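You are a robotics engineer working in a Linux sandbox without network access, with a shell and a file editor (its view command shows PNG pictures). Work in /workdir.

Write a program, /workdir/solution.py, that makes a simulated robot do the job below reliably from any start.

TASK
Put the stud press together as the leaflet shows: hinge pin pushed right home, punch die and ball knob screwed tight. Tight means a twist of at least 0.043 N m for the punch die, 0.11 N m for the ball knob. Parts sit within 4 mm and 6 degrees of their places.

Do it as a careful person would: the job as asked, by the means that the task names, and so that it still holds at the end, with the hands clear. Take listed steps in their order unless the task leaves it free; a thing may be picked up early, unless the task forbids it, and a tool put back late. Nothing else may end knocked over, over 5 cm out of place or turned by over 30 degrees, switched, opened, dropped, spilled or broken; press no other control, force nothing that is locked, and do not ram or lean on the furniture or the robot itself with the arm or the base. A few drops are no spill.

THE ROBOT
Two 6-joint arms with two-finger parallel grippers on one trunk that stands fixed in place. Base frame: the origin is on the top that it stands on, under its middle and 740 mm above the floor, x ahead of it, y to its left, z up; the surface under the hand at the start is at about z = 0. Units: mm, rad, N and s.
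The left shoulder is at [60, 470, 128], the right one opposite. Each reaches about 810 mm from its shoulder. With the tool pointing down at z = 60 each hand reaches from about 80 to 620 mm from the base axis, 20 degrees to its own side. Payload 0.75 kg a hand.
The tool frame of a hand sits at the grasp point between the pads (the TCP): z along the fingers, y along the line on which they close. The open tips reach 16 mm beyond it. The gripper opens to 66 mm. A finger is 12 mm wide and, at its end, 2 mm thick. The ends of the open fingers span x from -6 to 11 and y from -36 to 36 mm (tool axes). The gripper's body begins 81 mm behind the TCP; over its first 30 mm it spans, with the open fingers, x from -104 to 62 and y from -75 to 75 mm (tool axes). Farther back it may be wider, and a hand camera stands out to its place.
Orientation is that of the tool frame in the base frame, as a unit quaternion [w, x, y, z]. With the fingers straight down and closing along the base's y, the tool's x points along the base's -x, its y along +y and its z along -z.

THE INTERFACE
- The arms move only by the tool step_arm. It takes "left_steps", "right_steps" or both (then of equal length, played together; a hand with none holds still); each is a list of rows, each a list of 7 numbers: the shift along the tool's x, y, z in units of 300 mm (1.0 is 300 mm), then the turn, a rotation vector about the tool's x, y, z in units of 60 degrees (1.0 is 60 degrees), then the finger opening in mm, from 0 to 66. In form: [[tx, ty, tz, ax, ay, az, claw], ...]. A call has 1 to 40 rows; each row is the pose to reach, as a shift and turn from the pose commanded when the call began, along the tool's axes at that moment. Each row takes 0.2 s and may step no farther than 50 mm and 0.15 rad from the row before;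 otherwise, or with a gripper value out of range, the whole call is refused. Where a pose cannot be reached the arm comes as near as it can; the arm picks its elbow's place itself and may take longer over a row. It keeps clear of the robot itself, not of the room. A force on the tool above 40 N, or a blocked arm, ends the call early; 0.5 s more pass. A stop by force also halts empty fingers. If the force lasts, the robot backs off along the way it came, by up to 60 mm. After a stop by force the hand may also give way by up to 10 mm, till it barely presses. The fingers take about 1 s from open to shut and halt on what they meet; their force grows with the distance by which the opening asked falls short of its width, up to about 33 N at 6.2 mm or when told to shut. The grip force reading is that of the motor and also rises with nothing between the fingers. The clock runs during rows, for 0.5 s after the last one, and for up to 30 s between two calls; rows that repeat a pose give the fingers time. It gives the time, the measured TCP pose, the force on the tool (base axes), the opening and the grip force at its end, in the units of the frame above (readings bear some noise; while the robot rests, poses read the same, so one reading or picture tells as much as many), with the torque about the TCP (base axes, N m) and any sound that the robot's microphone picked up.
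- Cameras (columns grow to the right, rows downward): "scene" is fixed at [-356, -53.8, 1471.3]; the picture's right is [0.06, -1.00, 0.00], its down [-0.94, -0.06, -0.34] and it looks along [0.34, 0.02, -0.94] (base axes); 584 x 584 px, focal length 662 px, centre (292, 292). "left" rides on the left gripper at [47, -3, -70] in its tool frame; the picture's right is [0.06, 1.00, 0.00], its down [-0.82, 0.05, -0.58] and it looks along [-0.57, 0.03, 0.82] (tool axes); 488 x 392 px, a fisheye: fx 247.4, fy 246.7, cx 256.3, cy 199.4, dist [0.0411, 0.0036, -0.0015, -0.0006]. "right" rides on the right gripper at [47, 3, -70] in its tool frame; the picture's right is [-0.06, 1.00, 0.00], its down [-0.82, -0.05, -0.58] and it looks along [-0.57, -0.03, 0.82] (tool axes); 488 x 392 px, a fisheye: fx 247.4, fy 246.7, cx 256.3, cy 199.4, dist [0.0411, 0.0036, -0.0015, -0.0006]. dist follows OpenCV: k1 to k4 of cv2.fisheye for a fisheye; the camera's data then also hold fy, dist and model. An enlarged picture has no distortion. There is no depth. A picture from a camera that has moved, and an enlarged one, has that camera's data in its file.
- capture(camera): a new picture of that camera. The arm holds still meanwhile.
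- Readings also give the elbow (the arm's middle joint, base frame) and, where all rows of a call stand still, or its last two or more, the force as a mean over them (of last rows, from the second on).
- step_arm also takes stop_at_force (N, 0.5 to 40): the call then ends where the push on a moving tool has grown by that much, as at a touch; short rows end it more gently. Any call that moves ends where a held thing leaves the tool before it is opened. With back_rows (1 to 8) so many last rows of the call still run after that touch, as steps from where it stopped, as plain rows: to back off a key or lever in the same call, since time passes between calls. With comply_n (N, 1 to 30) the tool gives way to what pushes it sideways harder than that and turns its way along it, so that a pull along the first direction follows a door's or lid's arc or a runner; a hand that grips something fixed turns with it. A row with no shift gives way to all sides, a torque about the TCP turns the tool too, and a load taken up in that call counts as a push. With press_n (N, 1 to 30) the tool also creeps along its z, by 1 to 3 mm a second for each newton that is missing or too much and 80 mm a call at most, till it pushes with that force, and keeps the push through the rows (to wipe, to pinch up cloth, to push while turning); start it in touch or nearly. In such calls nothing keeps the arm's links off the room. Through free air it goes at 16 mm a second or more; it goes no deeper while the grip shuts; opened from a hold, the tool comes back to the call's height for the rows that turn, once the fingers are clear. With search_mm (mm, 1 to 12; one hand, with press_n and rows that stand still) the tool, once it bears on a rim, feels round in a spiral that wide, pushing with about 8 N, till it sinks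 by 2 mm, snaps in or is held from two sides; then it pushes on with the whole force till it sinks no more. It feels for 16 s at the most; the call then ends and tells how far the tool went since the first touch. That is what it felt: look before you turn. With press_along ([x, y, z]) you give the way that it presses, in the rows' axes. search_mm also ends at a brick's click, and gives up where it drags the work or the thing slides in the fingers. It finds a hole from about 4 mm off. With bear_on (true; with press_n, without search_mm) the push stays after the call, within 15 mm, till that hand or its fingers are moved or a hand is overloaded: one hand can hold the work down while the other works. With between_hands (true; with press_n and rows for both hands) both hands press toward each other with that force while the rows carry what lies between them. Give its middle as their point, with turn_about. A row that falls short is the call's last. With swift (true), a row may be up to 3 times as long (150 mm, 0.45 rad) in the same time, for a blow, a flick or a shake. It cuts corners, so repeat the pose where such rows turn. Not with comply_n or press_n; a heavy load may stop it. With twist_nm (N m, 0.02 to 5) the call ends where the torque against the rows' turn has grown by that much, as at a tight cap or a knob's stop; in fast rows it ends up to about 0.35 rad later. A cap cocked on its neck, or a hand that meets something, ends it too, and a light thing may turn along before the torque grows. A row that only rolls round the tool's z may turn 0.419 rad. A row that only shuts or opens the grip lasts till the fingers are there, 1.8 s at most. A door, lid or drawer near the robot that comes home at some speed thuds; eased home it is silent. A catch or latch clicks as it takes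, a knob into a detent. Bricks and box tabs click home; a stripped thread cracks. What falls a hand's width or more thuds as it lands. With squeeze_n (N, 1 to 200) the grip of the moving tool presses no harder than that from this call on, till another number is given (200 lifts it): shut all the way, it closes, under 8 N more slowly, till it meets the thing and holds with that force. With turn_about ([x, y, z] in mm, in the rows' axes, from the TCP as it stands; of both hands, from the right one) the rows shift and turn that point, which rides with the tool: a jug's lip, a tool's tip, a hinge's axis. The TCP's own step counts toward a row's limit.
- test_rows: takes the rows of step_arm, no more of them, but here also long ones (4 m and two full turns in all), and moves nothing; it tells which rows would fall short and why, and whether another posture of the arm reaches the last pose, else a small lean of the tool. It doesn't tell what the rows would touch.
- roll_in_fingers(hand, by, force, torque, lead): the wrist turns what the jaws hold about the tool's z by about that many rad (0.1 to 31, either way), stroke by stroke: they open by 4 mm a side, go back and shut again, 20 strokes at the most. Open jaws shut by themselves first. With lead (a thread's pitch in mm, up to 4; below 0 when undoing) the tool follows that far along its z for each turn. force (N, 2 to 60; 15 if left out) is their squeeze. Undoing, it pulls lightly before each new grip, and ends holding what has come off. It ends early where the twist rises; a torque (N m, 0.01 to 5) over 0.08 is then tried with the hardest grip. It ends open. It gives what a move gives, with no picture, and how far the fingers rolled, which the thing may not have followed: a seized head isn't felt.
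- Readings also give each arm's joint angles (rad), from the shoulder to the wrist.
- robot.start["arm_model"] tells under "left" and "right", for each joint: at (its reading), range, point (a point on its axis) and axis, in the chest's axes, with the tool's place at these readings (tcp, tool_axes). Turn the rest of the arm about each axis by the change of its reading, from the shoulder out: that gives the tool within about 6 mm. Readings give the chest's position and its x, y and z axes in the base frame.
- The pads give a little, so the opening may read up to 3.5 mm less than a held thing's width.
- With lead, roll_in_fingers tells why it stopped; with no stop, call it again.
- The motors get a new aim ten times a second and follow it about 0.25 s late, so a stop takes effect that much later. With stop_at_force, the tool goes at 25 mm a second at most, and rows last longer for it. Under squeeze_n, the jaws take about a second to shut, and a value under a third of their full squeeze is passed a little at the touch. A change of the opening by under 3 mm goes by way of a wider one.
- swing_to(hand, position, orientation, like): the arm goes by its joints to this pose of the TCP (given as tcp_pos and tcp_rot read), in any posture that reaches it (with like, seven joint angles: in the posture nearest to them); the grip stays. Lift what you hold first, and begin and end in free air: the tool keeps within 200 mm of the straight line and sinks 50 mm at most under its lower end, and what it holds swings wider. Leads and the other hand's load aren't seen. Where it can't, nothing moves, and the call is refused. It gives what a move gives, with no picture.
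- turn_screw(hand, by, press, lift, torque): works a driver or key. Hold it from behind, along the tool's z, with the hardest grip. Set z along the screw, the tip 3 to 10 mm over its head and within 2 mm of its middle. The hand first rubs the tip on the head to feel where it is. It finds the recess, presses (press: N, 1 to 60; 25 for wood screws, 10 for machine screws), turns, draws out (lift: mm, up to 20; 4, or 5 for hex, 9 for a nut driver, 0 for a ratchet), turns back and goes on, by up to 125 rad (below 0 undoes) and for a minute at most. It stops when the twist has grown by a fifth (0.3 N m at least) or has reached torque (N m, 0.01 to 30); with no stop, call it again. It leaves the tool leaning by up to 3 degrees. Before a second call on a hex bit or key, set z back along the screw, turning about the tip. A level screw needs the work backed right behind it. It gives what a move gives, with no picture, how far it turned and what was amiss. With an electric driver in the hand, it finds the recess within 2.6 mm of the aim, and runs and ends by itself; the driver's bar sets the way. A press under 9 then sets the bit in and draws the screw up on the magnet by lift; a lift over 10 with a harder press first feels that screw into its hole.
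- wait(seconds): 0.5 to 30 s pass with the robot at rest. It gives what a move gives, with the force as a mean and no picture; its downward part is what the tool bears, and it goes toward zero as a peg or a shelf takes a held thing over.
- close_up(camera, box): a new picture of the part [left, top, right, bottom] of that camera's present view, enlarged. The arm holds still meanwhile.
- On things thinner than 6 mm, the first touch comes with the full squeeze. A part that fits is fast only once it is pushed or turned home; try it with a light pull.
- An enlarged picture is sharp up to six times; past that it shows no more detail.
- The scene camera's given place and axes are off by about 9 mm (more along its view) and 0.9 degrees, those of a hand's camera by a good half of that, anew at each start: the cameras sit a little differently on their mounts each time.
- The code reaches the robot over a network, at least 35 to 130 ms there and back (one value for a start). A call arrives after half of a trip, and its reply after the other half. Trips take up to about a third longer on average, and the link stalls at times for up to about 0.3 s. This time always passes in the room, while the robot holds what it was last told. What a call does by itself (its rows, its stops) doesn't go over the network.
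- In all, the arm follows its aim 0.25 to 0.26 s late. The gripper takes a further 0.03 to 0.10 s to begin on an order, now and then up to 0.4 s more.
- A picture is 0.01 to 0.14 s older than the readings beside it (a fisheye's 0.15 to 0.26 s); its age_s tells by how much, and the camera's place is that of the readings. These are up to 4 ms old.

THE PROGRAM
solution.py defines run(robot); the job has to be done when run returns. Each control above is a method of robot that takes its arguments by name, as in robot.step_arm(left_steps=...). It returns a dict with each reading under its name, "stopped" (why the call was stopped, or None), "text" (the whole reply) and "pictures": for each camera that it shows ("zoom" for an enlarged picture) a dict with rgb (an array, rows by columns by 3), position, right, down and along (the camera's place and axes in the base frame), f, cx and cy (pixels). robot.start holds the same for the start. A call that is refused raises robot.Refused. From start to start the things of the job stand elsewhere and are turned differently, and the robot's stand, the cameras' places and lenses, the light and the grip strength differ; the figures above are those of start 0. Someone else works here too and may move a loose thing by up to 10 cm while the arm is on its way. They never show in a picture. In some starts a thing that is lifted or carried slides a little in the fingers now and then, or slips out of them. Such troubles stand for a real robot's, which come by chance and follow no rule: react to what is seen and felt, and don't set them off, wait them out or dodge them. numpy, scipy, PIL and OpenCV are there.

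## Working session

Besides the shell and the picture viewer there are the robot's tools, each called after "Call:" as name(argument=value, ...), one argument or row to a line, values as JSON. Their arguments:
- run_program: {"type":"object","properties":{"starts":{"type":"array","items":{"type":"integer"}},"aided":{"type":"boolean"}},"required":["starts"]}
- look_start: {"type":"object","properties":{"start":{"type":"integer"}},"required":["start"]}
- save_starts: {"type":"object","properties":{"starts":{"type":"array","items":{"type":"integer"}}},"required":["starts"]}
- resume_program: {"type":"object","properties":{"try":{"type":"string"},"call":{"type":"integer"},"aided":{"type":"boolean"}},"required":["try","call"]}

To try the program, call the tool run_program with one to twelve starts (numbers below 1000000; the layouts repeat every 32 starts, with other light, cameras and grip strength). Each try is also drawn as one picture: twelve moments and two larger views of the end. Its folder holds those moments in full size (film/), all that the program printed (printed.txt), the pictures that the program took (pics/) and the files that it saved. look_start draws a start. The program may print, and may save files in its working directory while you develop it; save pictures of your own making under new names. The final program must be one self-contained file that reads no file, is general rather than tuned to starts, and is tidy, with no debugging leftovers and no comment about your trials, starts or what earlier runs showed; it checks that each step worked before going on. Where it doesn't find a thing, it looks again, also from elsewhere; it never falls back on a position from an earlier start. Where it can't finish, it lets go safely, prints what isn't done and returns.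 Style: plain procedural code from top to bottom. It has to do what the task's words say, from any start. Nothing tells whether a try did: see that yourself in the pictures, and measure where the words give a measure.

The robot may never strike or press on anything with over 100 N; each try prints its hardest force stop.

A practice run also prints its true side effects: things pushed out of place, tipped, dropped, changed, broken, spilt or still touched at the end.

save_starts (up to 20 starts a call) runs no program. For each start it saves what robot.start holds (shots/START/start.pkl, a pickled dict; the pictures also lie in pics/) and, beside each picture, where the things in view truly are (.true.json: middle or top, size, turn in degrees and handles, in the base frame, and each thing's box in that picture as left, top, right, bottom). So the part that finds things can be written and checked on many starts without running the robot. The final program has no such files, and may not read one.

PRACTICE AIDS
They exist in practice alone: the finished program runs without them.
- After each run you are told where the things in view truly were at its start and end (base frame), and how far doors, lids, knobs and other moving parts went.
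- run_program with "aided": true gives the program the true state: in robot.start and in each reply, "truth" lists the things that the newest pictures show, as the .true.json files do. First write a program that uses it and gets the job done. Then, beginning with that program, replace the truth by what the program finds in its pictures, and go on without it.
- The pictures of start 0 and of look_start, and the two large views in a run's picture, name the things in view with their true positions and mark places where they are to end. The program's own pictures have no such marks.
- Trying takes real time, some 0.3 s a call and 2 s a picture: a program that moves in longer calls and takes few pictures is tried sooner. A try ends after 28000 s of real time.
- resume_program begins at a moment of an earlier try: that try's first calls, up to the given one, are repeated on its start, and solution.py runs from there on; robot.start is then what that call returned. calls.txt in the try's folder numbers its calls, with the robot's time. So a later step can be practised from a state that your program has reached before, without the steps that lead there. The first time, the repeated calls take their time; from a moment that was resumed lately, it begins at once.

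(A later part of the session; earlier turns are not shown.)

```bash
cd /workdir; cat src/a_math.py src/b_arm.py src/c_shape.py
```

```text
"""Puts the stud press together: cup die, spring, ram, punch die, lever, hinge pin, ball knob.

Lengths are in mm, angles in rad, poses are 4 x 4 matrices in the base frame.
"""
from types import SimpleNamespace

import cv2
import numpy as np
from scipy.spatial.transform import Rotation

HANDS = ("left", "right")
EX, EY, EZ = np.eye(3)
DEG = np.pi / 180


# ---------------------------------------------------------------- poses

def unit(v):
    v = np.asarray(v, float)
    return v / np.maximum(np.linalg.norm(v, axis=-1, keepdims=True), 1e-12)


def norm(v):
    return np.linalg.norm(v, axis=-1)


def wrap(angle):
    return (angle + np.pi) % (2 * np.pi) - np.pi


def heading(angle):
    return np.stack([np.cos(angle), np.sin(angle), 0 * np.asarray(angle, float)], -1)


def azimuth(v):
    return np.arctan2(v[..., 1], v[..., 0])


def rotation(vector):
    return cv2.Rodrigues(np.array(vector, float))[0]


def rotvec(R):
    return Rotation.from_matrix(R[..., :3, :3]).as_rotvec()


def pose(R=np.eye(3), p=(0, 0, 0)):
    T = np.zeros(np.broadcast_shapes(np.shape(R)[:-2], np.shape(p)[:-1]) + (4, 4))
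    T[..., :3, :3], T[..., :3, 3], T[..., 3, 3] = R, p, 1
    return T


def shift(x, y, z):
    return pose(p=np.stack(np.broadcast_arrays(x, y, z), -1))


def turn(axis, angle):
    """The turn, or an array of turns, about a unit axis through the origin."""
    K, angle = np.cross(np.eye(3), axis), np.asarray(angle, float)[..., None, None]
    return pose(np.eye(3) + np.sin(angle) * K + (1 - np.cos(angle)) * (K @ K))


SPINS = turn(EZ, np.arange(0, 360, 10) * DEG)


def standing(x, y, z=0.0, yaw=0.0):
    return shift(x, y, z) @ turn(EZ, yaw)


def aimed(z, x, p=(0, 0, 0)):
    """The pose at p with this z axis, and its x axis as near to x as can be."""
    z = unit(z)
    y = unit(np.cross(z, x))
    return pose(np.stack(np.broadcast_arrays(np.cross(y, z), y, z), -1), p)


def inv(T):
    R = np.swapaxes(T[..., :3, :3], -1, -2)
    return pose(R, -(R @ T[..., :3, 3:])[..., 0])


def apply(T, points):
    """The points, given in the axes of T (or of each T), in the outer axes."""
    moved = np.asarray(points, float) @ np.swapaxes(T[..., :3, :3], -1, -2)
    return moved + (T[..., None, :3, 3] if T.ndim > 2 and np.ndim(points) > 1 else T[..., :3, 3])


def nudge(T, d):
    """T shifted by d[:3] and turned by d[3:] about its own origin, in the outer axes."""
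    return pose(rotation(d[3:]) @ T[:3, :3], T[:3, 3] + d[:3])


def offset(A, B):
    """The nudge that takes pose A to pose B."""
    return np.concatenate([B[..., :3, 3] - A[..., :3, 3], rotvec(B @ inv(A))], -1)


def between(A, B, share):
    return nudge(A, offset(A, B) * share)


def angle_between(a, b):
    return np.arccos(np.clip(np.dot(unit(a), unit(b)), -1, 1))


def carry(arm):
    """Maps a nudge at one point to the nudge of a point that lies this far from it."""
    M = np.eye(6)
    M[:3, 3:] = np.cross(np.eye(3), arm).T
    return M


# ---------------------------------------------------------------- the arms and their errors

SHOULDER = {"left": np.array([60.0, 470.0, 128.0]), "right": np.array([60.0, -470.0, 128.0])}
JOINT_SIGN = {"left": np.array([-1, 1, 1, -1, 1, -1.0]), "right": np.ones(6)}
UPPER_ARM, FOREARM, HAND_LENGTH, CRANK = 305.9, 299.9, 199.8, 0.1961
JOINT_LOW = np.array([-2.4, -1.7, 0.55, -2.95, 0.2, -2.95])
JOINT_HIGH = np.array([2.4, 1.15, 2.95, 2.95, 2.12, 2.95])

# From shoulder to TCP: (turns or slides, axis, joint, fixed value, how far off it may be).
CHAIN = [(0, 0, None, 0, 1.0), (0, 1, None, 0, 1.0), (0, 2, None, 0, 1.0),
         (1, 0, None, 0, 0.003), (1, 1, None, 0, 0.003), (1, 2, 0, 0, 0.03),
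         (1, 0, None, 0, 0.002), (1, 1, 1, CRANK, 0.02), (0, 2, None, UPPER_ARM, 1.0),
         (1, 0, None, 0, 0.002), (1, 1, 2, -CRANK, 0.02), (0, 2, None, FOREARM, 1.0),
         (1, 2, 3, 0, 0.05), (1, 0, None, 0, 0.002), (1, 1, 4, 0, 0.04),
         (1, 0, None, 0, 0.002), (1, 2, 5, 0, 0.05), (0, 2, None, HAND_LENGTH, 0.3)]
JOINT_LINKS = [i for i, link in enumerate(CHAIN) if link[2] is not None]
MOUNT_DOUBT = [5.0] * 3 + [0.008] * 3
ARM_DOUBT = np.array([link[4] for link in CHAIN] + MOUNT_DOUBT)


def chain_pose(hand, q, errors):
    """The TCP at motor angles q, and its nudge for a unit of each error."""
    R, p = np.eye(3), SHOULDER[hand]
    axes, points = [], []
    for (turns, axis, joint, value, _), error in zip(CHAIN, errors):
        value = value + error + (0 if joint is None else q[joint])
        axes.append(R[:, axis])
        points.append(p)
        if turns:
            R = R @ rotation(np.eye(3)[axis] * value)
        else:
            p = p + R[:, axis] * value
    axes = np.array(axes)
    turning = np.array([[link[0]] for link in CHAIN])
    moves = np.where(turning, np.cross(axes, p - np.array(points)), axes)
    return pose(R, p), np.hstack([moves, axes * turning]).T


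def arm_points(hand, q):
    """Elbow, wrist and TCP pose of the ideal arm, for one posture or an array of them."""
    q = np.moveaxis(q, -1, 0)
    T = turn(EZ, q[0])
    elbow = SHOULDER[hand] + (T @ turn(EY, q[1] + CRANK))[..., :3, 2] * UPPER_ARM
    T = T @ turn(EY, q[1] + q[2])
    wrist = elbow + T[..., :3, 2] * FOREARM
    T = T @ turn(EZ, q[3]) @ turn(EY, q[4]) @ turn(EZ, q[5])
    return elbow, wrist, pose(T[..., :3, :3], wrist + T[..., :3, 2] * HAND_LENGTH)


def ideal_pose(hand, q):
    return arm_points(hand, q)[2]


def ideal_joints(hand, T):
    """The ideal arm's angles for T, with the elbow up; a straight arm where T is too far."""
    d = T[..., :3, 3] - HAND_LENGTH * T[..., :3, 2] - SHOULDER[hand]
    far = np.clip(norm(d), 30, UPPER_ARM + FOREARM - 0.01)
    rise = np.arctan2(norm(d[..., :2]), d[..., 2])
    upper = rise - np.arccos((UPPER_ARM ** 2 + far ** 2 - FOREARM ** 2) / (2 * UPPER_ARM * far))
    fore = rise + np.arccos((FOREARM ** 2 + far ** 2 - UPPER_ARM ** 2) / (2 * FOREARM * far))
    M = turn(EY, -fore) @ turn(EZ, -azimuth(d)) @ T
    return np.stack([azimuth(d), upper - CRANK, fore - upper + CRANK,
                     np.arctan2(M[..., 1, 2], M[..., 0, 2]), np.arccos(np.clip(M[..., 2, 2], -1, 1)),
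                     np.arctan2(M[..., 2, 1], -M[..., 2, 0])], -1)


def joint_room(hand, q):
    """How far each posture is from the ends of the joints' ranges and from above the shoulder."""
    wrist = arm_points(hand, q)[1] - SHOULDER[hand]
    out = np.sum(wrist * heading(q[..., 0]), -1)
    return np.minimum(np.minimum(q - JOINT_LOW, JOINT_HIGH - q).min(-1), (out - 110) / 300)


arms = {hand: SimpleNamespace(errors=np.zeros(len(ARM_DOUBT)), play=np.zeros(6), drag=np.full(6, 0.9),
                              opening=66.0, held=None, way_out=None, greens=[]) for hand in HANDS}


def tool_pose(hand, q=None):
    """Where the TCP truly is, by what is known of the arm's errors."""
    return chain_pose(hand, arms[hand].q if q is None else q, arms[hand].errors)[0]


def rough_joints(hand, T):
    """Motor angles for T, or an array of poses, to about a millimetre."""
    return ideal_joints(hand, T) - arms[hand].errors[JOINT_LINKS]


def exact_joints(hand, T):
    q = rough_joints(hand, T)
    for _ in range(2):
        reached, rates = chain_pose(hand, q, arms[hand].errors)
        q = q + np.clip(np.linalg.lstsq(rates[:, JOINT_LINKS], offset(reached, T), rcond=1e-6)[0], -0.1, 0.1)
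    return q


def motor_angles(hand, reply):
    """The motor angles that agree best with the rounded readings of joints and TCP."""
    q = np.delete(reply[hand + "_joint angles"], 2) * JOINT_SIGN[hand]
    read = pose(Rotation.from_quat(np.roll(reply[hand + "_tcp_rot"], -1)).as_matrix(), reply[hand + "_tcp_pos"])
    reached, rates = chain_pose(hand, q, np.zeros(len(CHAIN)))
    weight = 1 / np.array([0.1] * 3 + [6e-4] * 3 + [3e-4] * 6)
    A, b = np.vstack([rates[:, JOINT_LINKS], np.eye(6)]), np.append(offset(reached, read), np.zeros(6))
    return q + np.linalg.lstsq(A * weight[:, None], b * weight, rcond=None)[0]


# ---------------------------------------------------------------- shapes

def arc(x, y, radius, start=0.0, end=360.0, step=10.0):
    angles = np.linspace(start, end, max(2, int(round(abs(end - start) / step)) + 1)) * DEG
    points = np.stack([x + radius * np.cos(angles), y + radius * np.sin(angles)], 1)
    return points[:-1] if end - start == 360 else points


def prism(outline, low, high, T=np.eye(4), bevel=0.0):
    """An outline in the xy plane of T, drawn out along its z; `bevel` rounds its edges."""
    corners = np.vstack(outline).astype(float)
    ahead = np.roll(corners, -1, 0)
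    if np.sum(corners[:, 0] * ahead[:, 1] - corners[:, 1] * ahead[:, 0]) < 0:
        corners = corners[::-1]
    along = unit(np.roll(corners, -1, 0) - corners)
    out = np.stack([along[:, 1], -along[:, 0]], 1)
    before = np.roll(out, 1, 0)
    corners = corners - bevel * (out + before) / (1 + np.sum(out * before, 1))[:, None]
    box = np.array([[*corners.min(0) - bevel, low], [*corners.max(0) + bevel, high]])
    return dict(corners=corners, out=out, low=low + bevel, high=high - bevel, T=T, bevel=bevel, box=box)


def rod(radius, low, high, T=np.eye(4), bevel=0.0):
    return dict(prism([arc(0, 0, radius * 1.0013)], low, high, T, bevel), radius=radius - bevel)


def block(low, high, T=np.eye(4), bevel=0.0):
    outline = [(low[0], low[1]), (high[0], low[1]), (high[0], high[1]), (low[0], high[1])]
    return dict(prism(outline, low[2], high[2], T, bevel), square=True)


def shape(solids, spacing, rings=(), **traits):
    """Solids together with points on their edges: place, direction, both faces' normals, bevel.

    `rings` are circles on its faces, such as the mouths of holes: a radius and a pose each.
    """
    rows = []
    for solid in solids:
        a, out = solid["corners"], np.pad(solid["out"], ((0, 0), (0, 1)))
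        low, high, edges = solid["low"], solid["high"], []
        for i in range(len(a)):
            b = a[(i + 1) % len(a)]
            edges.append(([*a[i], low], [*b, low], out[i], -EZ))
            edges.append(([*a[i], high], [*b, high], out[i], EZ))
            if np.cross(out[i - 1], out[i])[2] > 0:
                edges.append(([*a[i], low], [*a[i], high], out[i - 1], out[i]))
        R = solid["T"][:3, :3]
        for start, end, one, other in edges:
            start, end = apply(solid["T"], [start, end])
            count = max(1, int(round(norm(end - start) / spacing)))
            rows += [[*(start + (end - start) * (k + 0.5) / count), *unit(end - start),
                      *R @ one, *R @ other, solid["bevel"]] for k in range(count)]
    marks = []
    for radius, T in rings:
        spokes = T @ turn(EZ, np.linspace(0, 2 * np.pi, int(7 * radius / spacing) + 8, endpoint=False))
        marks += [[*apply(S, radius * EX), *S[:3, 1], *S[:3, 2], *-S[:3, 0]] for S in spokes]
    edges = np.array(rows)
    low, high = edges[:, :3].min(0) - edges[0, 12], edges[:, :3].max(0) + edges[0, 12]
    return dict(solids=solids, edges=edges, marks=np.reshape(marks, (-1, 12)), middle=(low + high) / 2,
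                radius=norm(high - low) / 2, **traits)


def ray_depth(solids, eye, targets):
    """How far each line from the eye runs before it meets a solid; its target lies at 1."""
    depth = np.full(len(targets), 1e6)
    for solid in solids:
        back = inv(solid["T"])
        o = apply(back, eye)
        d = apply(back, targets) - o
        d[np.abs(d) < 1e-9] = 1e-9
        ends = (solid["box"] - o)[:, None] / d
        i = np.flatnonzero(np.maximum(ends.min(0).max(1), 0) < np.minimum(ends.max(0).min(1), depth))
        if not len(i):
            continue
        ends = np.array([[solid["low"] - o[2]], [solid["high"] - o[2]]]) / d[i, 2]
        first, last, d = np.maximum(ends.min(0), 0), ends.max(0), d[i, :2]
        square = np.sum(d * d, 1)
        if "radius" in solid:
            nearest = -(d @ o[:2]) / square
            half = nearest ** 2 - (o[:2] @ o[:2] - solid["radius"] ** 2) / square
            first = np.maximum(first, nearest - np.sqrt(np.abs(half)))
            last = np.where(half > 0, np.minimum(last, nearest + np.sqrt(np.abs(half))), -1)
        else:
            a = solid["corners"] - o[:2]
            side, along = d[:, :1] * a[:, 1] - d[:, 1:] * a[:, 0], d @ a.T / square[:, None]
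            side2, along2 = np.roll(side, -1, 1), np.roll(along, -1, 1)
            crosses = (side > 0) != (side2 > 0)
            t = along + (along2 - along) * side / np.where(crosses, side - side2, 1)
            t = np.where(crosses & (t > first[:, None]), t, np.inf)
            first = np.where(np.isfinite(t).sum(1) % 2, first, t.min(1))
        depth[i] = np.minimum(depth[i], np.where(first < last, first, 1e6))
    return depth


def contour(model, eye):
    """Points of the model's outline as seen from the eye, their direction and outward normal.

    For a model that asks for `inner`, also its creases and the outlines in front of its other parts.
    """
    edges, marks, inner = model["edges"], model["marks"], model.get("inner", False)
    sight = eye - edges[:, :3]
    one, other = np.sum(edges[:, 6:9] * sight, 1) > 0, np.sum(edges[:, 9:12] * sight, 1) > 0
    rim = one != other
    keep = rim | (inner & one & other & (np.sum(edges[:, 6:9] * edges[:, 9:12], 1) < 0.5))
    edges, sight, rim = edges[keep], sight[keep], rim[keep]
    middle = unit(edges[:, 6:9] + edges[:, 9:12])
    out = unit(np.cross(edges[:, 3:6], sight))
    out *= np.where(np.sum(out * middle, 1) < 0, -1, 1)[:, None]
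    lift = np.where(rim[:, None], out, middle)
    points = edges[:, :3] + lift * edges[:, 12:]
    if inner:
        free = ray_depth(model["solids"], eye, points + 0.4 * lift) > 1
    else:
        beyond = np.vstack([points + 0.4 * lift, points + 2.0 * lift])
        free = ray_depth(model["solids"], eye, beyond).reshape(2, -1).min(0) > 1e5
    points, along, out = points[free], edges[free, 3:6], out[free]
    marks = marks[np.sum(unit(eye - marks[:, :3]) * marks[:, 6:9], 1) > 0.25]
    if len(marks):
        marks = marks[ray_depth(model["solids"], eye, marks[:, :3] + 1.5 * marks[:, 6:9]) > 1]
        inward = unit(np.cross(marks[:, 3:6], eye - marks[:, :3]))
        inward *= np.sign(np.sum(inward * marks[:, 9:], 1))[:, None]
        return np.vstack([points, marks[:, :3]]), np.vstack([along, marks[:, 3:6]]), np.vstack([out, inward])
    return points, along, out


def placed(solids, T):
    return [dict(solid, T=T @ solid["T"]) for solid in solids]


def distance_to(solids, points, far=1e3):
    """Each point's distance from the nearest solid, up to `far`; negative inside."""
    best = np.full(len(points), float(far))
    for solid in solids:
        low, high = solid["box"]
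        middle = apply(solid["T"], (low + high) / 2)
        extent = np.abs(solid["T"][:3, :3]) @ (high - low) / 2 + far
        i = np.flatnonzero(np.abs(points[:, 2] - middle[2]) < extent[2])
        i = i[np.all(np.abs(points[i, :2] - middle[:2]) < extent[:2], 1)]
        if not len(i):
            continue
        p = apply(inv(solid["T"]), points[i])
        if "radius" in solid:
            side = norm(p[:, :2]) - solid["radius"]
        elif "square" in solid:
            over = np.abs(p[:, :2] - (low + high)[:2] / 2) - (high - low)[:2] / 2 + solid["bevel"]
            side = norm(np.maximum(over, 0)) + np.minimum(over.max(1), 0)
        else:
            a = solid["corners"]
            run, d = np.roll(a, -1, 0) - a, p[:, None, :2] - a
            t = np.clip(np.sum(d * run, 2) / np.sum(run * run, 1), 0, 1)
            side = norm(d - t[..., None] * run).min(1)
            crosses = (d[..., 1] < 0) != (d[..., 1] < run[:, 1])
            left = (run[:, 0] * d[..., 1] - run[:, 1] * d[..., 0]) * run[:, 1] > 0
            side = np.where(np.sum(crosses & left, 1) % 2, -side, side)
        cap = np.maximum(solid["low"] - p[:, 2], p[:, 2] - solid["high"])
        gap = np.hypot(np.maximum(side, 0), np.maximum(cap, 0)) + np.minimum(np.maximum(side, cap), 0)
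        best[i] = np.minimum(best[i], gap - solid["bevel"])
    return best
```

```bash
cd /workdir; cat src/d_image.py src/e_things.py
```

```text
# ---------------------------------------------------------------- pictures

TABLE_GREEN = np.array([79.0, 100.0, 82.0])


def project(view, X):
    """Array coordinates of points given in the camera's axes."""
    lens = view["lens"]
    if lens.get("model") == "fisheye":
        r = np.hypot(X[..., 0], X[..., 1]) + 1e-9
        t, k = np.arctan2(r, X[..., 2]), lens["dist"]
        s = t * (1 + t ** 2 * (k[0] + t ** 2 * (k[1] + t ** 2 * (k[2] + t ** 2 * k[3])))) / r
        s = np.where(t < 1.35, s, 1e3)
    else:
        s = 1 / np.maximum(X[..., 2], 1e-3)
    return np.stack([lens["cx"] - 0.5 + lens["f"] * s * X[..., 0],
                     lens["cy"] - 0.5 + lens.get("fy", lens["f"]) * s * X[..., 1]], -1)


def pixel_rays(view, uv):
    """Directions, in the camera's axes, of array coordinates."""
    lens, uv = view["lens"], np.asarray(uv, float)
    x = (uv[..., 0] + 0.5 - lens["cx"]) / lens["f"]
    y = (uv[..., 1] + 0.5 - lens["cy"]) / lens.get("fy", lens["f"])
    if lens.get("model") != "fisheye":
        return unit(np.stack([x, y, np.ones_like(x)], -1))
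    bent, k = np.hypot(x, y) + 1e-12, lens["dist"]
    t = bent
    for _ in range(6):
        t = bent / (1 + t ** 2 * (k[0] + t ** 2 * (k[1] + t ** 2 * (k[2] + t ** 2 * k[3]))))
    return np.stack([x / bent * np.sin(t), y / bent * np.sin(t), np.cos(t)], -1)


def in_picture(view, uv, margin=3):
    rows, columns = view["rgb"].shape[:2]
    inside = np.all((uv > margin) & (uv < [columns - 1 - margin, rows - 1 - margin]), -1)
    if view["lens"].get("model") == "fisheye":
        inside &= norm(uv - [view["lens"]["cx"], view["lens"]["cy"]]) < 262 - margin
    return inside


def sample(image, uv):
    flat = np.clip(uv, -9, 9999).reshape(-1, 2).astype(np.float32)
    padded = np.pad(flat, ((0, -len(flat) % 1024 + 1024), (0, 0))).reshape(-1, 1024, 2)
    values = cv2.remap(image, padded, None, cv2.INTER_LINEAR, borderMode=cv2.BORDER_REPLICATE)
    return values.reshape(-1, *image.shape[2:])[:len(flat)].reshape(uv.shape[:-1] + image.shape[2:])


def ramp(x, low, high):
    return np.clip((x - low) / (high - low), 0, 1)


def balanced(rgb, greens):
    """The picture without its camera's colour cast; `greens` collects how that camera shows the table."""
    rgb = cv2.GaussianBlur(np.asarray(rgb, np.float32), (0, 0), 0.6)
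    c = rgb[::3, ::3].reshape(-1, 3)
    c = c[(c[:, 1] > 1.08 * np.maximum(c[:, 0], c[:, 2])) & (c[:, 1] > 35)]
    if len(c) > 1500:
        greens.append(np.median(c, 0))
    return rgb * np.float32(TABLE_GREEN / np.median(greens or [TABLE_GREEN], 0))


def blue(c):
    r, g, b = np.moveaxis(c, -1, 0)
    return ramp((b - r) / (b + r + 20), 0.04, 0.17) * ramp((b - g) / (b + g + 20), -0.025, 0.055)


def white(c):
    return ramp(c.min(-1), 95, 125) * ramp(c.min(-1) / (c.max(-1) + 1), 0.7, 0.8)


def red(c):
    return ramp((c[..., 0] - c[..., 1]) / (c[..., 0] + c[..., 1] + 15), 0.2, 0.4)


def brass(c):
    r, g, b = np.moveaxis(c, -1, 0)
    return ramp((g - b) / (g + b + 10), 0.27, 0.42) * ramp(r / (g + 1), 0.75, 0.95)


def grey(c):
    r, g, b = np.moveaxis(c, -1, 0)
    return ramp((2 * g - r - b) / (g + 15), 0.24, 0.12) * ramp(np.abs(r - b) / (r + b + 30), 0.22, 0.12)


def dark(c):
    return grey(c) * ramp(c[..., 1], 140, 105)


def shiny(c):
    return ramp(c[..., 1], 100, 150) * ramp(c[..., 2] / (c[..., 0] + 1), 0.45, 0.7) * ramp(c[..., 0] / (c[..., 1] + 1), 0.8, 0.9)


def find_edges(view, uv, normal, reach, tint):
    """Looks along each normal for an edge: its distance in pixels and how sure it is.

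    With a tint, the edge must lead from that colour to another; else any contrast will do.
    """
    steps = np.arange(-reach - 3, reach + 3.1, 0.5)
    along = np.stack([-normal[:, 1], normal[:, 0]], 1)[:, None]
    line = uv[:, None] + steps[:, None] * normal[:, None]
    sides = [sample(view["rgb"], line + k * along) for k in (-1.2, 0, 1.2)]
    colour = sum(sides) / 3
    slope = norm(colour[:, 7:-5] - colour[:, 5:-7])
    askew = norm(sides[0] - sides[2])[:, 6:-6] / 2.4
    level = colour.mean(2)[:, 6:-6] + 30
    score = ramp(slope / level, 0.015, 0.2) * ramp(askew / (slope + 1e-3), 0.9, 0.4)
    if tint:
        share = tint(colour)
        score = np.sqrt(score) * np.maximum(share[:, 2:-10] - share[:, 10:-2], 0)
    peak = (slope >= np.roll(slope, 1, 1)) & (slope > np.roll(slope, -1, 1))
    peak[:, [0, -1]] = False
    score = score * peak * in_picture(view, line[:, 6:-6])
    steps, rows = steps[6:-6], np.arange(len(uv))
    strength = slope / (slope.max(1, keepdims=True) + 1e-6)
    best = np.argmax(score * (0.5 + strength) * np.exp(-0.7 * (steps / reach) ** 2), 1).clip(1, len(steps) - 2)
    a, b, c = slope[rows, best - 1], slope[rows, best], slope[rows, best + 1]
    return steps[best] + 0.25 * np.clip((a - c) / np.minimum(a - 2 * b + c, -1e-6), -1, 1), score[rows, best]


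def edge_terms(view, camera, model, T, reach, screens=()):
    """How the model at T misses the picture's edges: pixels, their rate per nudge of T, sureness."""
    eye = camera[:3, 3]
    points, along, out = contour(model, apply(inv(T), eye))
    points, along, out = apply(T, points), along @ T[:3, :3].T, out @ T[:3, :3].T
    back = inv(camera)
    uv = project(view, apply(back, points))
    keep = in_picture(view, uv) & (ray_depth(screens, eye, points) > 0.99)
    points, along, out, uv = points[keep], along[keep], out[keep], uv[keep]
    if not len(points):
        return np.zeros(0), np.zeros((0, 6)), np.zeros(0), uv
    run = project(view, apply(back, points + 0.1 * along)) - uv
    step = (project(view, apply(back, points + 0.1 * out)) - uv) / 0.1
    normal = unit(np.stack([-run[:, 1], run[:, 0]], 1))
    gain = np.sum(normal * step, 1)
    normal *= np.sign(gain)[:, None]
    miss, sure = find_edges(view, uv, normal, reach, model.get("tint"))
    rate = np.abs(gain)[:, None] * np.hstack([out, np.cross(points - T[:3, 3], out)])
    return miss, rate, sure, uv + normal * miss[:, None]


def pixels_per_mm(view, camera, point):
    return view["lens"]["f"] / norm(point - camera[:3, 3])


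def fit_edges(views, cameras, screens, model, T, doubt, reaches, slack=0.01, guess=None):
    """Moves the model from T onto the edges in the views; `doubt` is the covariance of the guess (T by default).

    Edges are sought within each of the `reaches` (mm) in turn; each camera may be off by `slack` mm.
    Returns the pose, the information that the edges gave and the share of the outline found.
    """
    count, guess = len(views), T if guess is None else guess
    belief = np.diag([0] * 6 + [slack ** -2] * 3 * count)
    belief[:6, :6] = np.linalg.inv(doubt)
    own = np.zeros((count, 3))
    for reach in reaches:
        rows = []
        for k, (view, camera) in enumerate(zip(views, cameras)):
            scale = pixels_per_mm(view, camera, apply(T, model["middle"]))
            pixels = int(np.clip(reach * scale, 2, 24) + 0.5)
            miss, rate, sure, _ = edge_terms(view, camera, model, shift(*own[k]) @ T, pixels, screens[k])
            noise = max(0.5, pixels / 6, 0.12 * scale)
            rate = np.hstack([rate, np.kron(np.eye(count)[k], rate[:, :3])])
            trust = sure * min(1.0, 40 / max(1, sure.sum()))
            rows.append(np.column_stack([miss / noise, sure, trust, rate / noise]))
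        rows = np.vstack(rows)
        miss, sure, trust, rate = *rows.T[:3], rows[:, 3:]
        pull, step = belief @ np.append(offset(T, guess), -own), np.zeros(len(belief))
        for width in (2.5, 1.5, 1.0, 1.0):
            weight = trust / (1 + ((miss - rate @ step) / width) ** 2) ** 1.5
            known = (rate * weight[:, None]).T @ rate + belief
            step = np.linalg.solve(known, rate.T @ (weight * miss) + pull)
        T, own = nudge(T, step[:6]), own + step[6:].reshape(-1, 3)
    gained = known[:6, :6] - belief[:6, :6] - known[:6, 6:] @ np.linalg.solve(known[6:, 6:], known[6:, :6])
    found = (sure > 0.15) & (np.abs(miss - rate @ step) < 2.4)
    return T, gained, found.sum() / max(len(miss), 12)


def edge_layers(rgb, spread, heed=1.0):
    """For twelve directions of the normal, how clear an edge lies within `spread` pixels."""
    level = np.log(rgb + 25)
    gx, gy = cv2.Sobel(level, -1, 1, 0, scale=0.125), cv2.Sobel(level, -1, 0, 1, scale=0.125)
    c, s = (gx * gx - gy * gy) @ np.ones(3, np.float32), (gx * gy) @ np.full(3, 2, np.float32)
    power = np.hypot(c, s) + 1e-6
    strength = heed * np.sqrt(ramp(np.sqrt(power), 0.02, 0.16)) / power ** 3
    disc = cv2.getStructuringElement(cv2.MORPH_ELLIPSE, (2 * spread + 1,) * 2)
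    layers = []
    for x, y, _ in heading(np.arange(12) * np.pi / 6).tolist():
        agreeing = np.maximum(c * x + s * y, 0)
        layer = cv2.dilate(strength * agreeing * agreeing * agreeing, disc)
        layers.append(cv2.blur(layer, (spread // 2 * 2 + 1,) * 2))
    return np.array(layers) - 0.7 * np.mean(layers, 0)


def layer_of(normal):
    return np.round(azimuth(normal) * 12 / np.pi).astype(int) % 12


# ---------------------------------------------------------------- the things and the room

# The frame's axes: x to its front, y to its left, z up the ram's axis from the table.
SIDEWAYS = aimed(-EY, EX)
ANVIL_TOP, HEAD_BOTTOM, HEAD_TOP = 35.1, 99.9, 149.7
HINGE = np.array([-53.6, 0.0, 198.3])
FRAME_MIDDLE = shift(-35, 0, 0)
CHEEK = [(-38, 148), arc(HINGE[0], HINGE[2], 12.9, 3, 177, 15), (-69.4, 148)]
FRAME = [prism([arc(37, 34, 18, 0, 90, 15), arc(-107, 34, 18, 90, 180, 15), arc(-107, -34, 18, 180, 270, 15),
                arc(37, -34, 18, 270, 360, 15)], 1.8, 15.4, bevel=2),
         prism([(-119.2, 12), (-48.9, 12), (-72, 35.8), (-74, 43.8), arc(-58, 92.1, 16, 180, 100, 20), (-16.3, 114),
                (-16.3, 149.4), arc(-81, 119.4, 30, 90, 175, 17)], -15.1, 15.1, SIDEWAYS, 1),
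         rod(18.8, HEAD_BOTTOM, HEAD_TOP, bevel=0.6),
         prism(CHEEK, 5.4, 15.3, SIDEWAYS, 0.5), prism(CHEEK, -15.3, -5.4, SIDEWAYS, 0.5)]
FRAME_OUTLINE = shape(FRAME, 4, tint=blue)
FRAME_HOLES = [(5.4, shift(0, 0, ANVIL_TOP)), (8.4, shift(0, 0, HEAD_TOP)), (8.4, aimed(-EZ, EX, HEAD_BOTTOM * EZ))]
FRAME_HOLES += [(4.1, aimed(side * EY, EX, HINGE + side * 15.3 * EY)) for side in (-1, 1)]

# A round part's z is its axis, with the end that is low or goes in first at 0; the knob's 0 is its middle.
# Its `colours` each reach up to a height on that axis.
# The lever's origin is its eye; its x points to the bend and its y to the side to which it bends.
STUD = aimed(heading(30 * DEG), EZ, (186.3, 62.7, 0))
LEVER = [arc(0, 0, 10.1, 90, 270, 15), (80.8, -10), (189.8, 56.6), (182.8, 68.8), (75.1, 10)]


def tray(x, y):
    """The floor and the rim of a tray with these half sizes."""
    rims = [((-x, -y), (4.5 - x, y)), ((x - 4.5, -y), (x, y)), ((-x, -y), (x, 4.5 - y)), ((-x, y - 4.5), (x, y))]
    return [block((-x, -y, 0), (x, y, 6))] + [block((*a, 0), (*b, 11)) for a, b in rims]


MODELS = {
    "frame": shape(FRAME + [rod(17.8, 15, ANVIL_TOP)], 2.5, FRAME_HOLES, inner=True),
    "cup": shape([rod(5, 0, 16, bevel=1.2), rod(11, 15, 28.8, bevel=0.8)], 1.5, inner=True, colours=[(brass, 99)]),
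    "spring": shape([rod(11.1, 0, 30, bevel=1.2)], 1.5, [(8.8, shift(0, 0, 28.8)), (8.8, aimed(-EZ, EX, 1.2 * EZ))],
                    colours=[(grey, 99)]),
    "ram": shape([rod(8, 0, 88.5, bevel=0.8), rod(13.6, 87.7, 95.8, bevel=0.6)], 2, inner=True, colours=[(grey, 99)]),
    "punch": shape([rod(2.95, 0, 10, bevel=0.8), rod(7.55, 9, 27.6, bevel=0.2), rod(5.3, 20, 30)], 1.2, inner=True, colours=[(brass, 99)]),
    "pin": shape([rod(3.9, 0, 41, bevel=2), rod(7.85, 38.6, 56.2, bevel=0.6)], 1.5, inner=True,
                 colours=[(shiny, 38), (dark, 99)]),
    "knob": shape([rod(16.45, -16.45, 16.45, bevel=16.44)], 2, colours=[(red, 99)]),
    "lever": shape([prism(LEVER, -5, 5), rod(3.85, -1, 11, STUD, 1)], 3,
                   [(4.2, shift(0, 0, 5)), (4.2, aimed(-EZ, EX, -5 * EZ))], inner=True, colours=[(grey, 99)]),
    "die tray": shape(tray(112.5, 80) + [block((-40, -60, 6), (80, 60, 46)), block((-95, -20, 6), (-65, 20, 14)),
                                        rod(7.5, 46, 58, shift(-15, -35, 0), 0.8)], 5,
                      [(8.4, shift(55, 35, 46)), (4.4, shift(55, -35, 46)), (7.9, shift(-80, 0, 14))], inner=True),
    "lever tray": shape(tray(140, 95) + [block((x - 5, -62, 6), (x + 5, 62, 18)) for x in (-50, 80)]
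                        + [rod(3, 6, 18, shift(-92, 55, 0))], 6, inner=True),
    "leaflet": shape([prism([(0, 0), (193, 0), (147, 267), (140, 267)], -210, 210, SIDEWAYS)], 5,
                     tint=white),
}

TABLE = [block((-900, -1200, -300), (1200, 1200, 0))]
ROOM = [block((-900, 600, 0), (1200, 1200, 1500)), block((660, -1200, 0), (1200, 1200, 1500)),
        rod(48, 0, 130), rod(38, 0, 1500), block((-120, -34, 0), (0, 34, 1500))]
ROOM += [rod(radius, 0, height, standing(*SHOULDER[hand][:2])) for hand in HANDS
         for radius, height in ((112, 25), (70, 170))]

# Until they are found, these things count as filling all the room that they may take.
UNSEEN = {"frame": [block((40, -150, 0), (350, 170, 215))], "die tray": [block((-100, 0, 0), (350, 420, 105))],
          "lever tray": [block((-100, -400, 0), (350, 0, 45))],
          "leaflet": [prism([(285, 0), (600, 0), (600, 270), (430, 270)], -360, 360, SIDEWAYS)]}

# Where each part belongs, in the frame's axes and in the leaflet's order. The lever rests on the ram.
LEVER_PLACE = shift(*HINGE) @ SIDEWAYS @ turn(EZ, -1.1 * DEG)
PLACES = {"cup": shift(0, 0, ANVIL_TOP - 15), "spring": shift(0, 0, HEAD_TOP), "ram": shift(0, 0, 92),
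          "punch": aimed(-EZ, EX, 100.5 * EZ), "lever": LEVER_PLACE, "pin": aimed(EY, EX, HINGE - 23.3 * EY),
          "knob": LEVER_PLACE @ STUD @ shift(0, 0, 15)}

# The poses of the things that are known, the last poses of those that have gone, and the parts on the frame.
world, mislaid, mounted = {}, {}, []


def note_frame(T):
    """Notes the frame's pose, and with it those of the parts on it."""
    world.update({name: T @ PLACES[name] for name in mounted}, frame=T)


def place_of(name):
    return world["frame"] @ PLACES[name]


def forget(name):
    """Notes that a thing is no longer where it was."""
    if name in world:
        mislaid[name] = world.pop(name)
    if name in mounted:
        mounted.remove(name)


def obstacles(skip=(), unseen=True):
    """The solids of the room and of the things on the table."""
    solids = ROOM + TABLE * ("table" not in skip)
    solids += [solid for name in UNSEEN if unseen and name not in world for solid in UNSEEN[name]]
    return solids + [solid for name, T in world.items() if name not in skip for solid in placed(MODELS[name]["solids"], T)]


def hand_limbs(opening):
    """The hand as tapered rods in the tool's axes: two ends and two radii each."""
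    limbs = [((x, -62, -80), (x, 62, -80), 15, 15) for x in (-8, 8)]
    limbs += [((0, -42, -108), (0, 42, -108), 27, 27), ((0, 0, -125), (0, 0, -200), 36, 42),
              ((25, 0, -89), (51, 0, -87), 7, 14), ((-42, 0, -128), (-84, 0, -122), 18, 31)]
    for side in (-1, 1):
        tip, root = side * (opening / 2 + 1.2), side * (opening / 2 + 17)
        limbs += [((4 * x, tip, 14), (17 * x, root, -55), 2, 10) for x in (-1, 0, 1)]
    return limbs


def hand_balls(opening):
    balls = []
    for a, b, ra, rb in hand_limbs(opening):
        count = int(norm(np.subtract(a, b)) / (0.6 * (ra + rb))) + 2
        balls.append(np.linspace((*a, ra), (*b, rb), count))
    return np.vstack(balls)


def finger_solids(gap):
    """The two fingers, a little enlarged, in the tool's axes."""
    return [block((-6.5 - 0.28 * up, gap / 2 - 0.5, 17 - up), (6.5 + 0.28 * up, gap / 2 + 3 + 0.4 * up, 25 - up), T)
            for up in (8, 16, 24, 32, 40, 48, 56, 64, 72, 80) for T in (np.eye(4), turn(EZ, np.pi))]


def limb_solid(a, b, radius):
    T = aimed(np.subtract(b, a), (0.3, 0.5, 0.7), a)
    return rod(radius, -radius, norm(np.subtract(b, a)) + radius, T, radius - 0.1)


def arm_solids(hand, skip=()):
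    """The arm where it stands, with what it holds."""
    arm = arms[hand]
    elbow, wrist, T = arm_points(hand, arm.q + arm.errors[JOINT_LINKS])
    solids = [limb_solid(a, b, (ra + 2 * rb) / 3) for a, b, ra, rb in hand_limbs(arm.gap)]
    if arm.held and arm.held not in skip:
        solids += placed(MODELS[arm.held]["solids"], arm.grip)
    return placed(solids, T) + [limb_solid(SHOULDER[hand], elbow, 42), limb_solid(elbow, wrist, 42)]


def other(hand):
    return HANDS[1 - HANDS.index(hand)]


def surroundings(hand, skip=()):
    return obstacles(skip) + ([] if other(hand) in skip else arm_solids(other(hand), skip))


def clearance(hand, q, solids, opening=None, load=None):
    """How far the arm keeps from the solids in each posture, up to 30 mm.

    `load` is the name of a held thing and its pose in the tool's axes.
    """
    elbow, wrist, T = arm_points(hand, np.atleast_2d(q) + arms[hand].errors[JOINT_LINKS])
    balls = hand_balls(arms[hand].opening if opening is None else opening)
    if load:
        rim = MODELS[load[0]]["edges"][:, :3]
        balls = np.vstack([balls, np.pad(apply(load[1], rim[::len(rim) // 60 + 1]), ((0, 0), (0, 1)))])
    share = np.linspace(0, 1, 8)[:, None]
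    links = [elbow[:, None] + (wrist - elbow)[:, None] * share,
             elbow[:, None] + (SHOULDER[hand] - elbow)[:, None] * share[1:4]]
    points = np.concatenate([apply(T, balls[:, :3])] + links, 1)
    radii = np.append(balls[:, 3], [42.0] * 11)
    gaps = np.zeros(points.shape[:2])
    for group, far in ((radii <= 10, 40), (radii > 10, 72)):
        gaps[:, group] = distance_to(solids, points[:, group].reshape(-1, 3), far).reshape(len(T), -1)
    return np.minimum((gaps - radii).min(1), 30)
```

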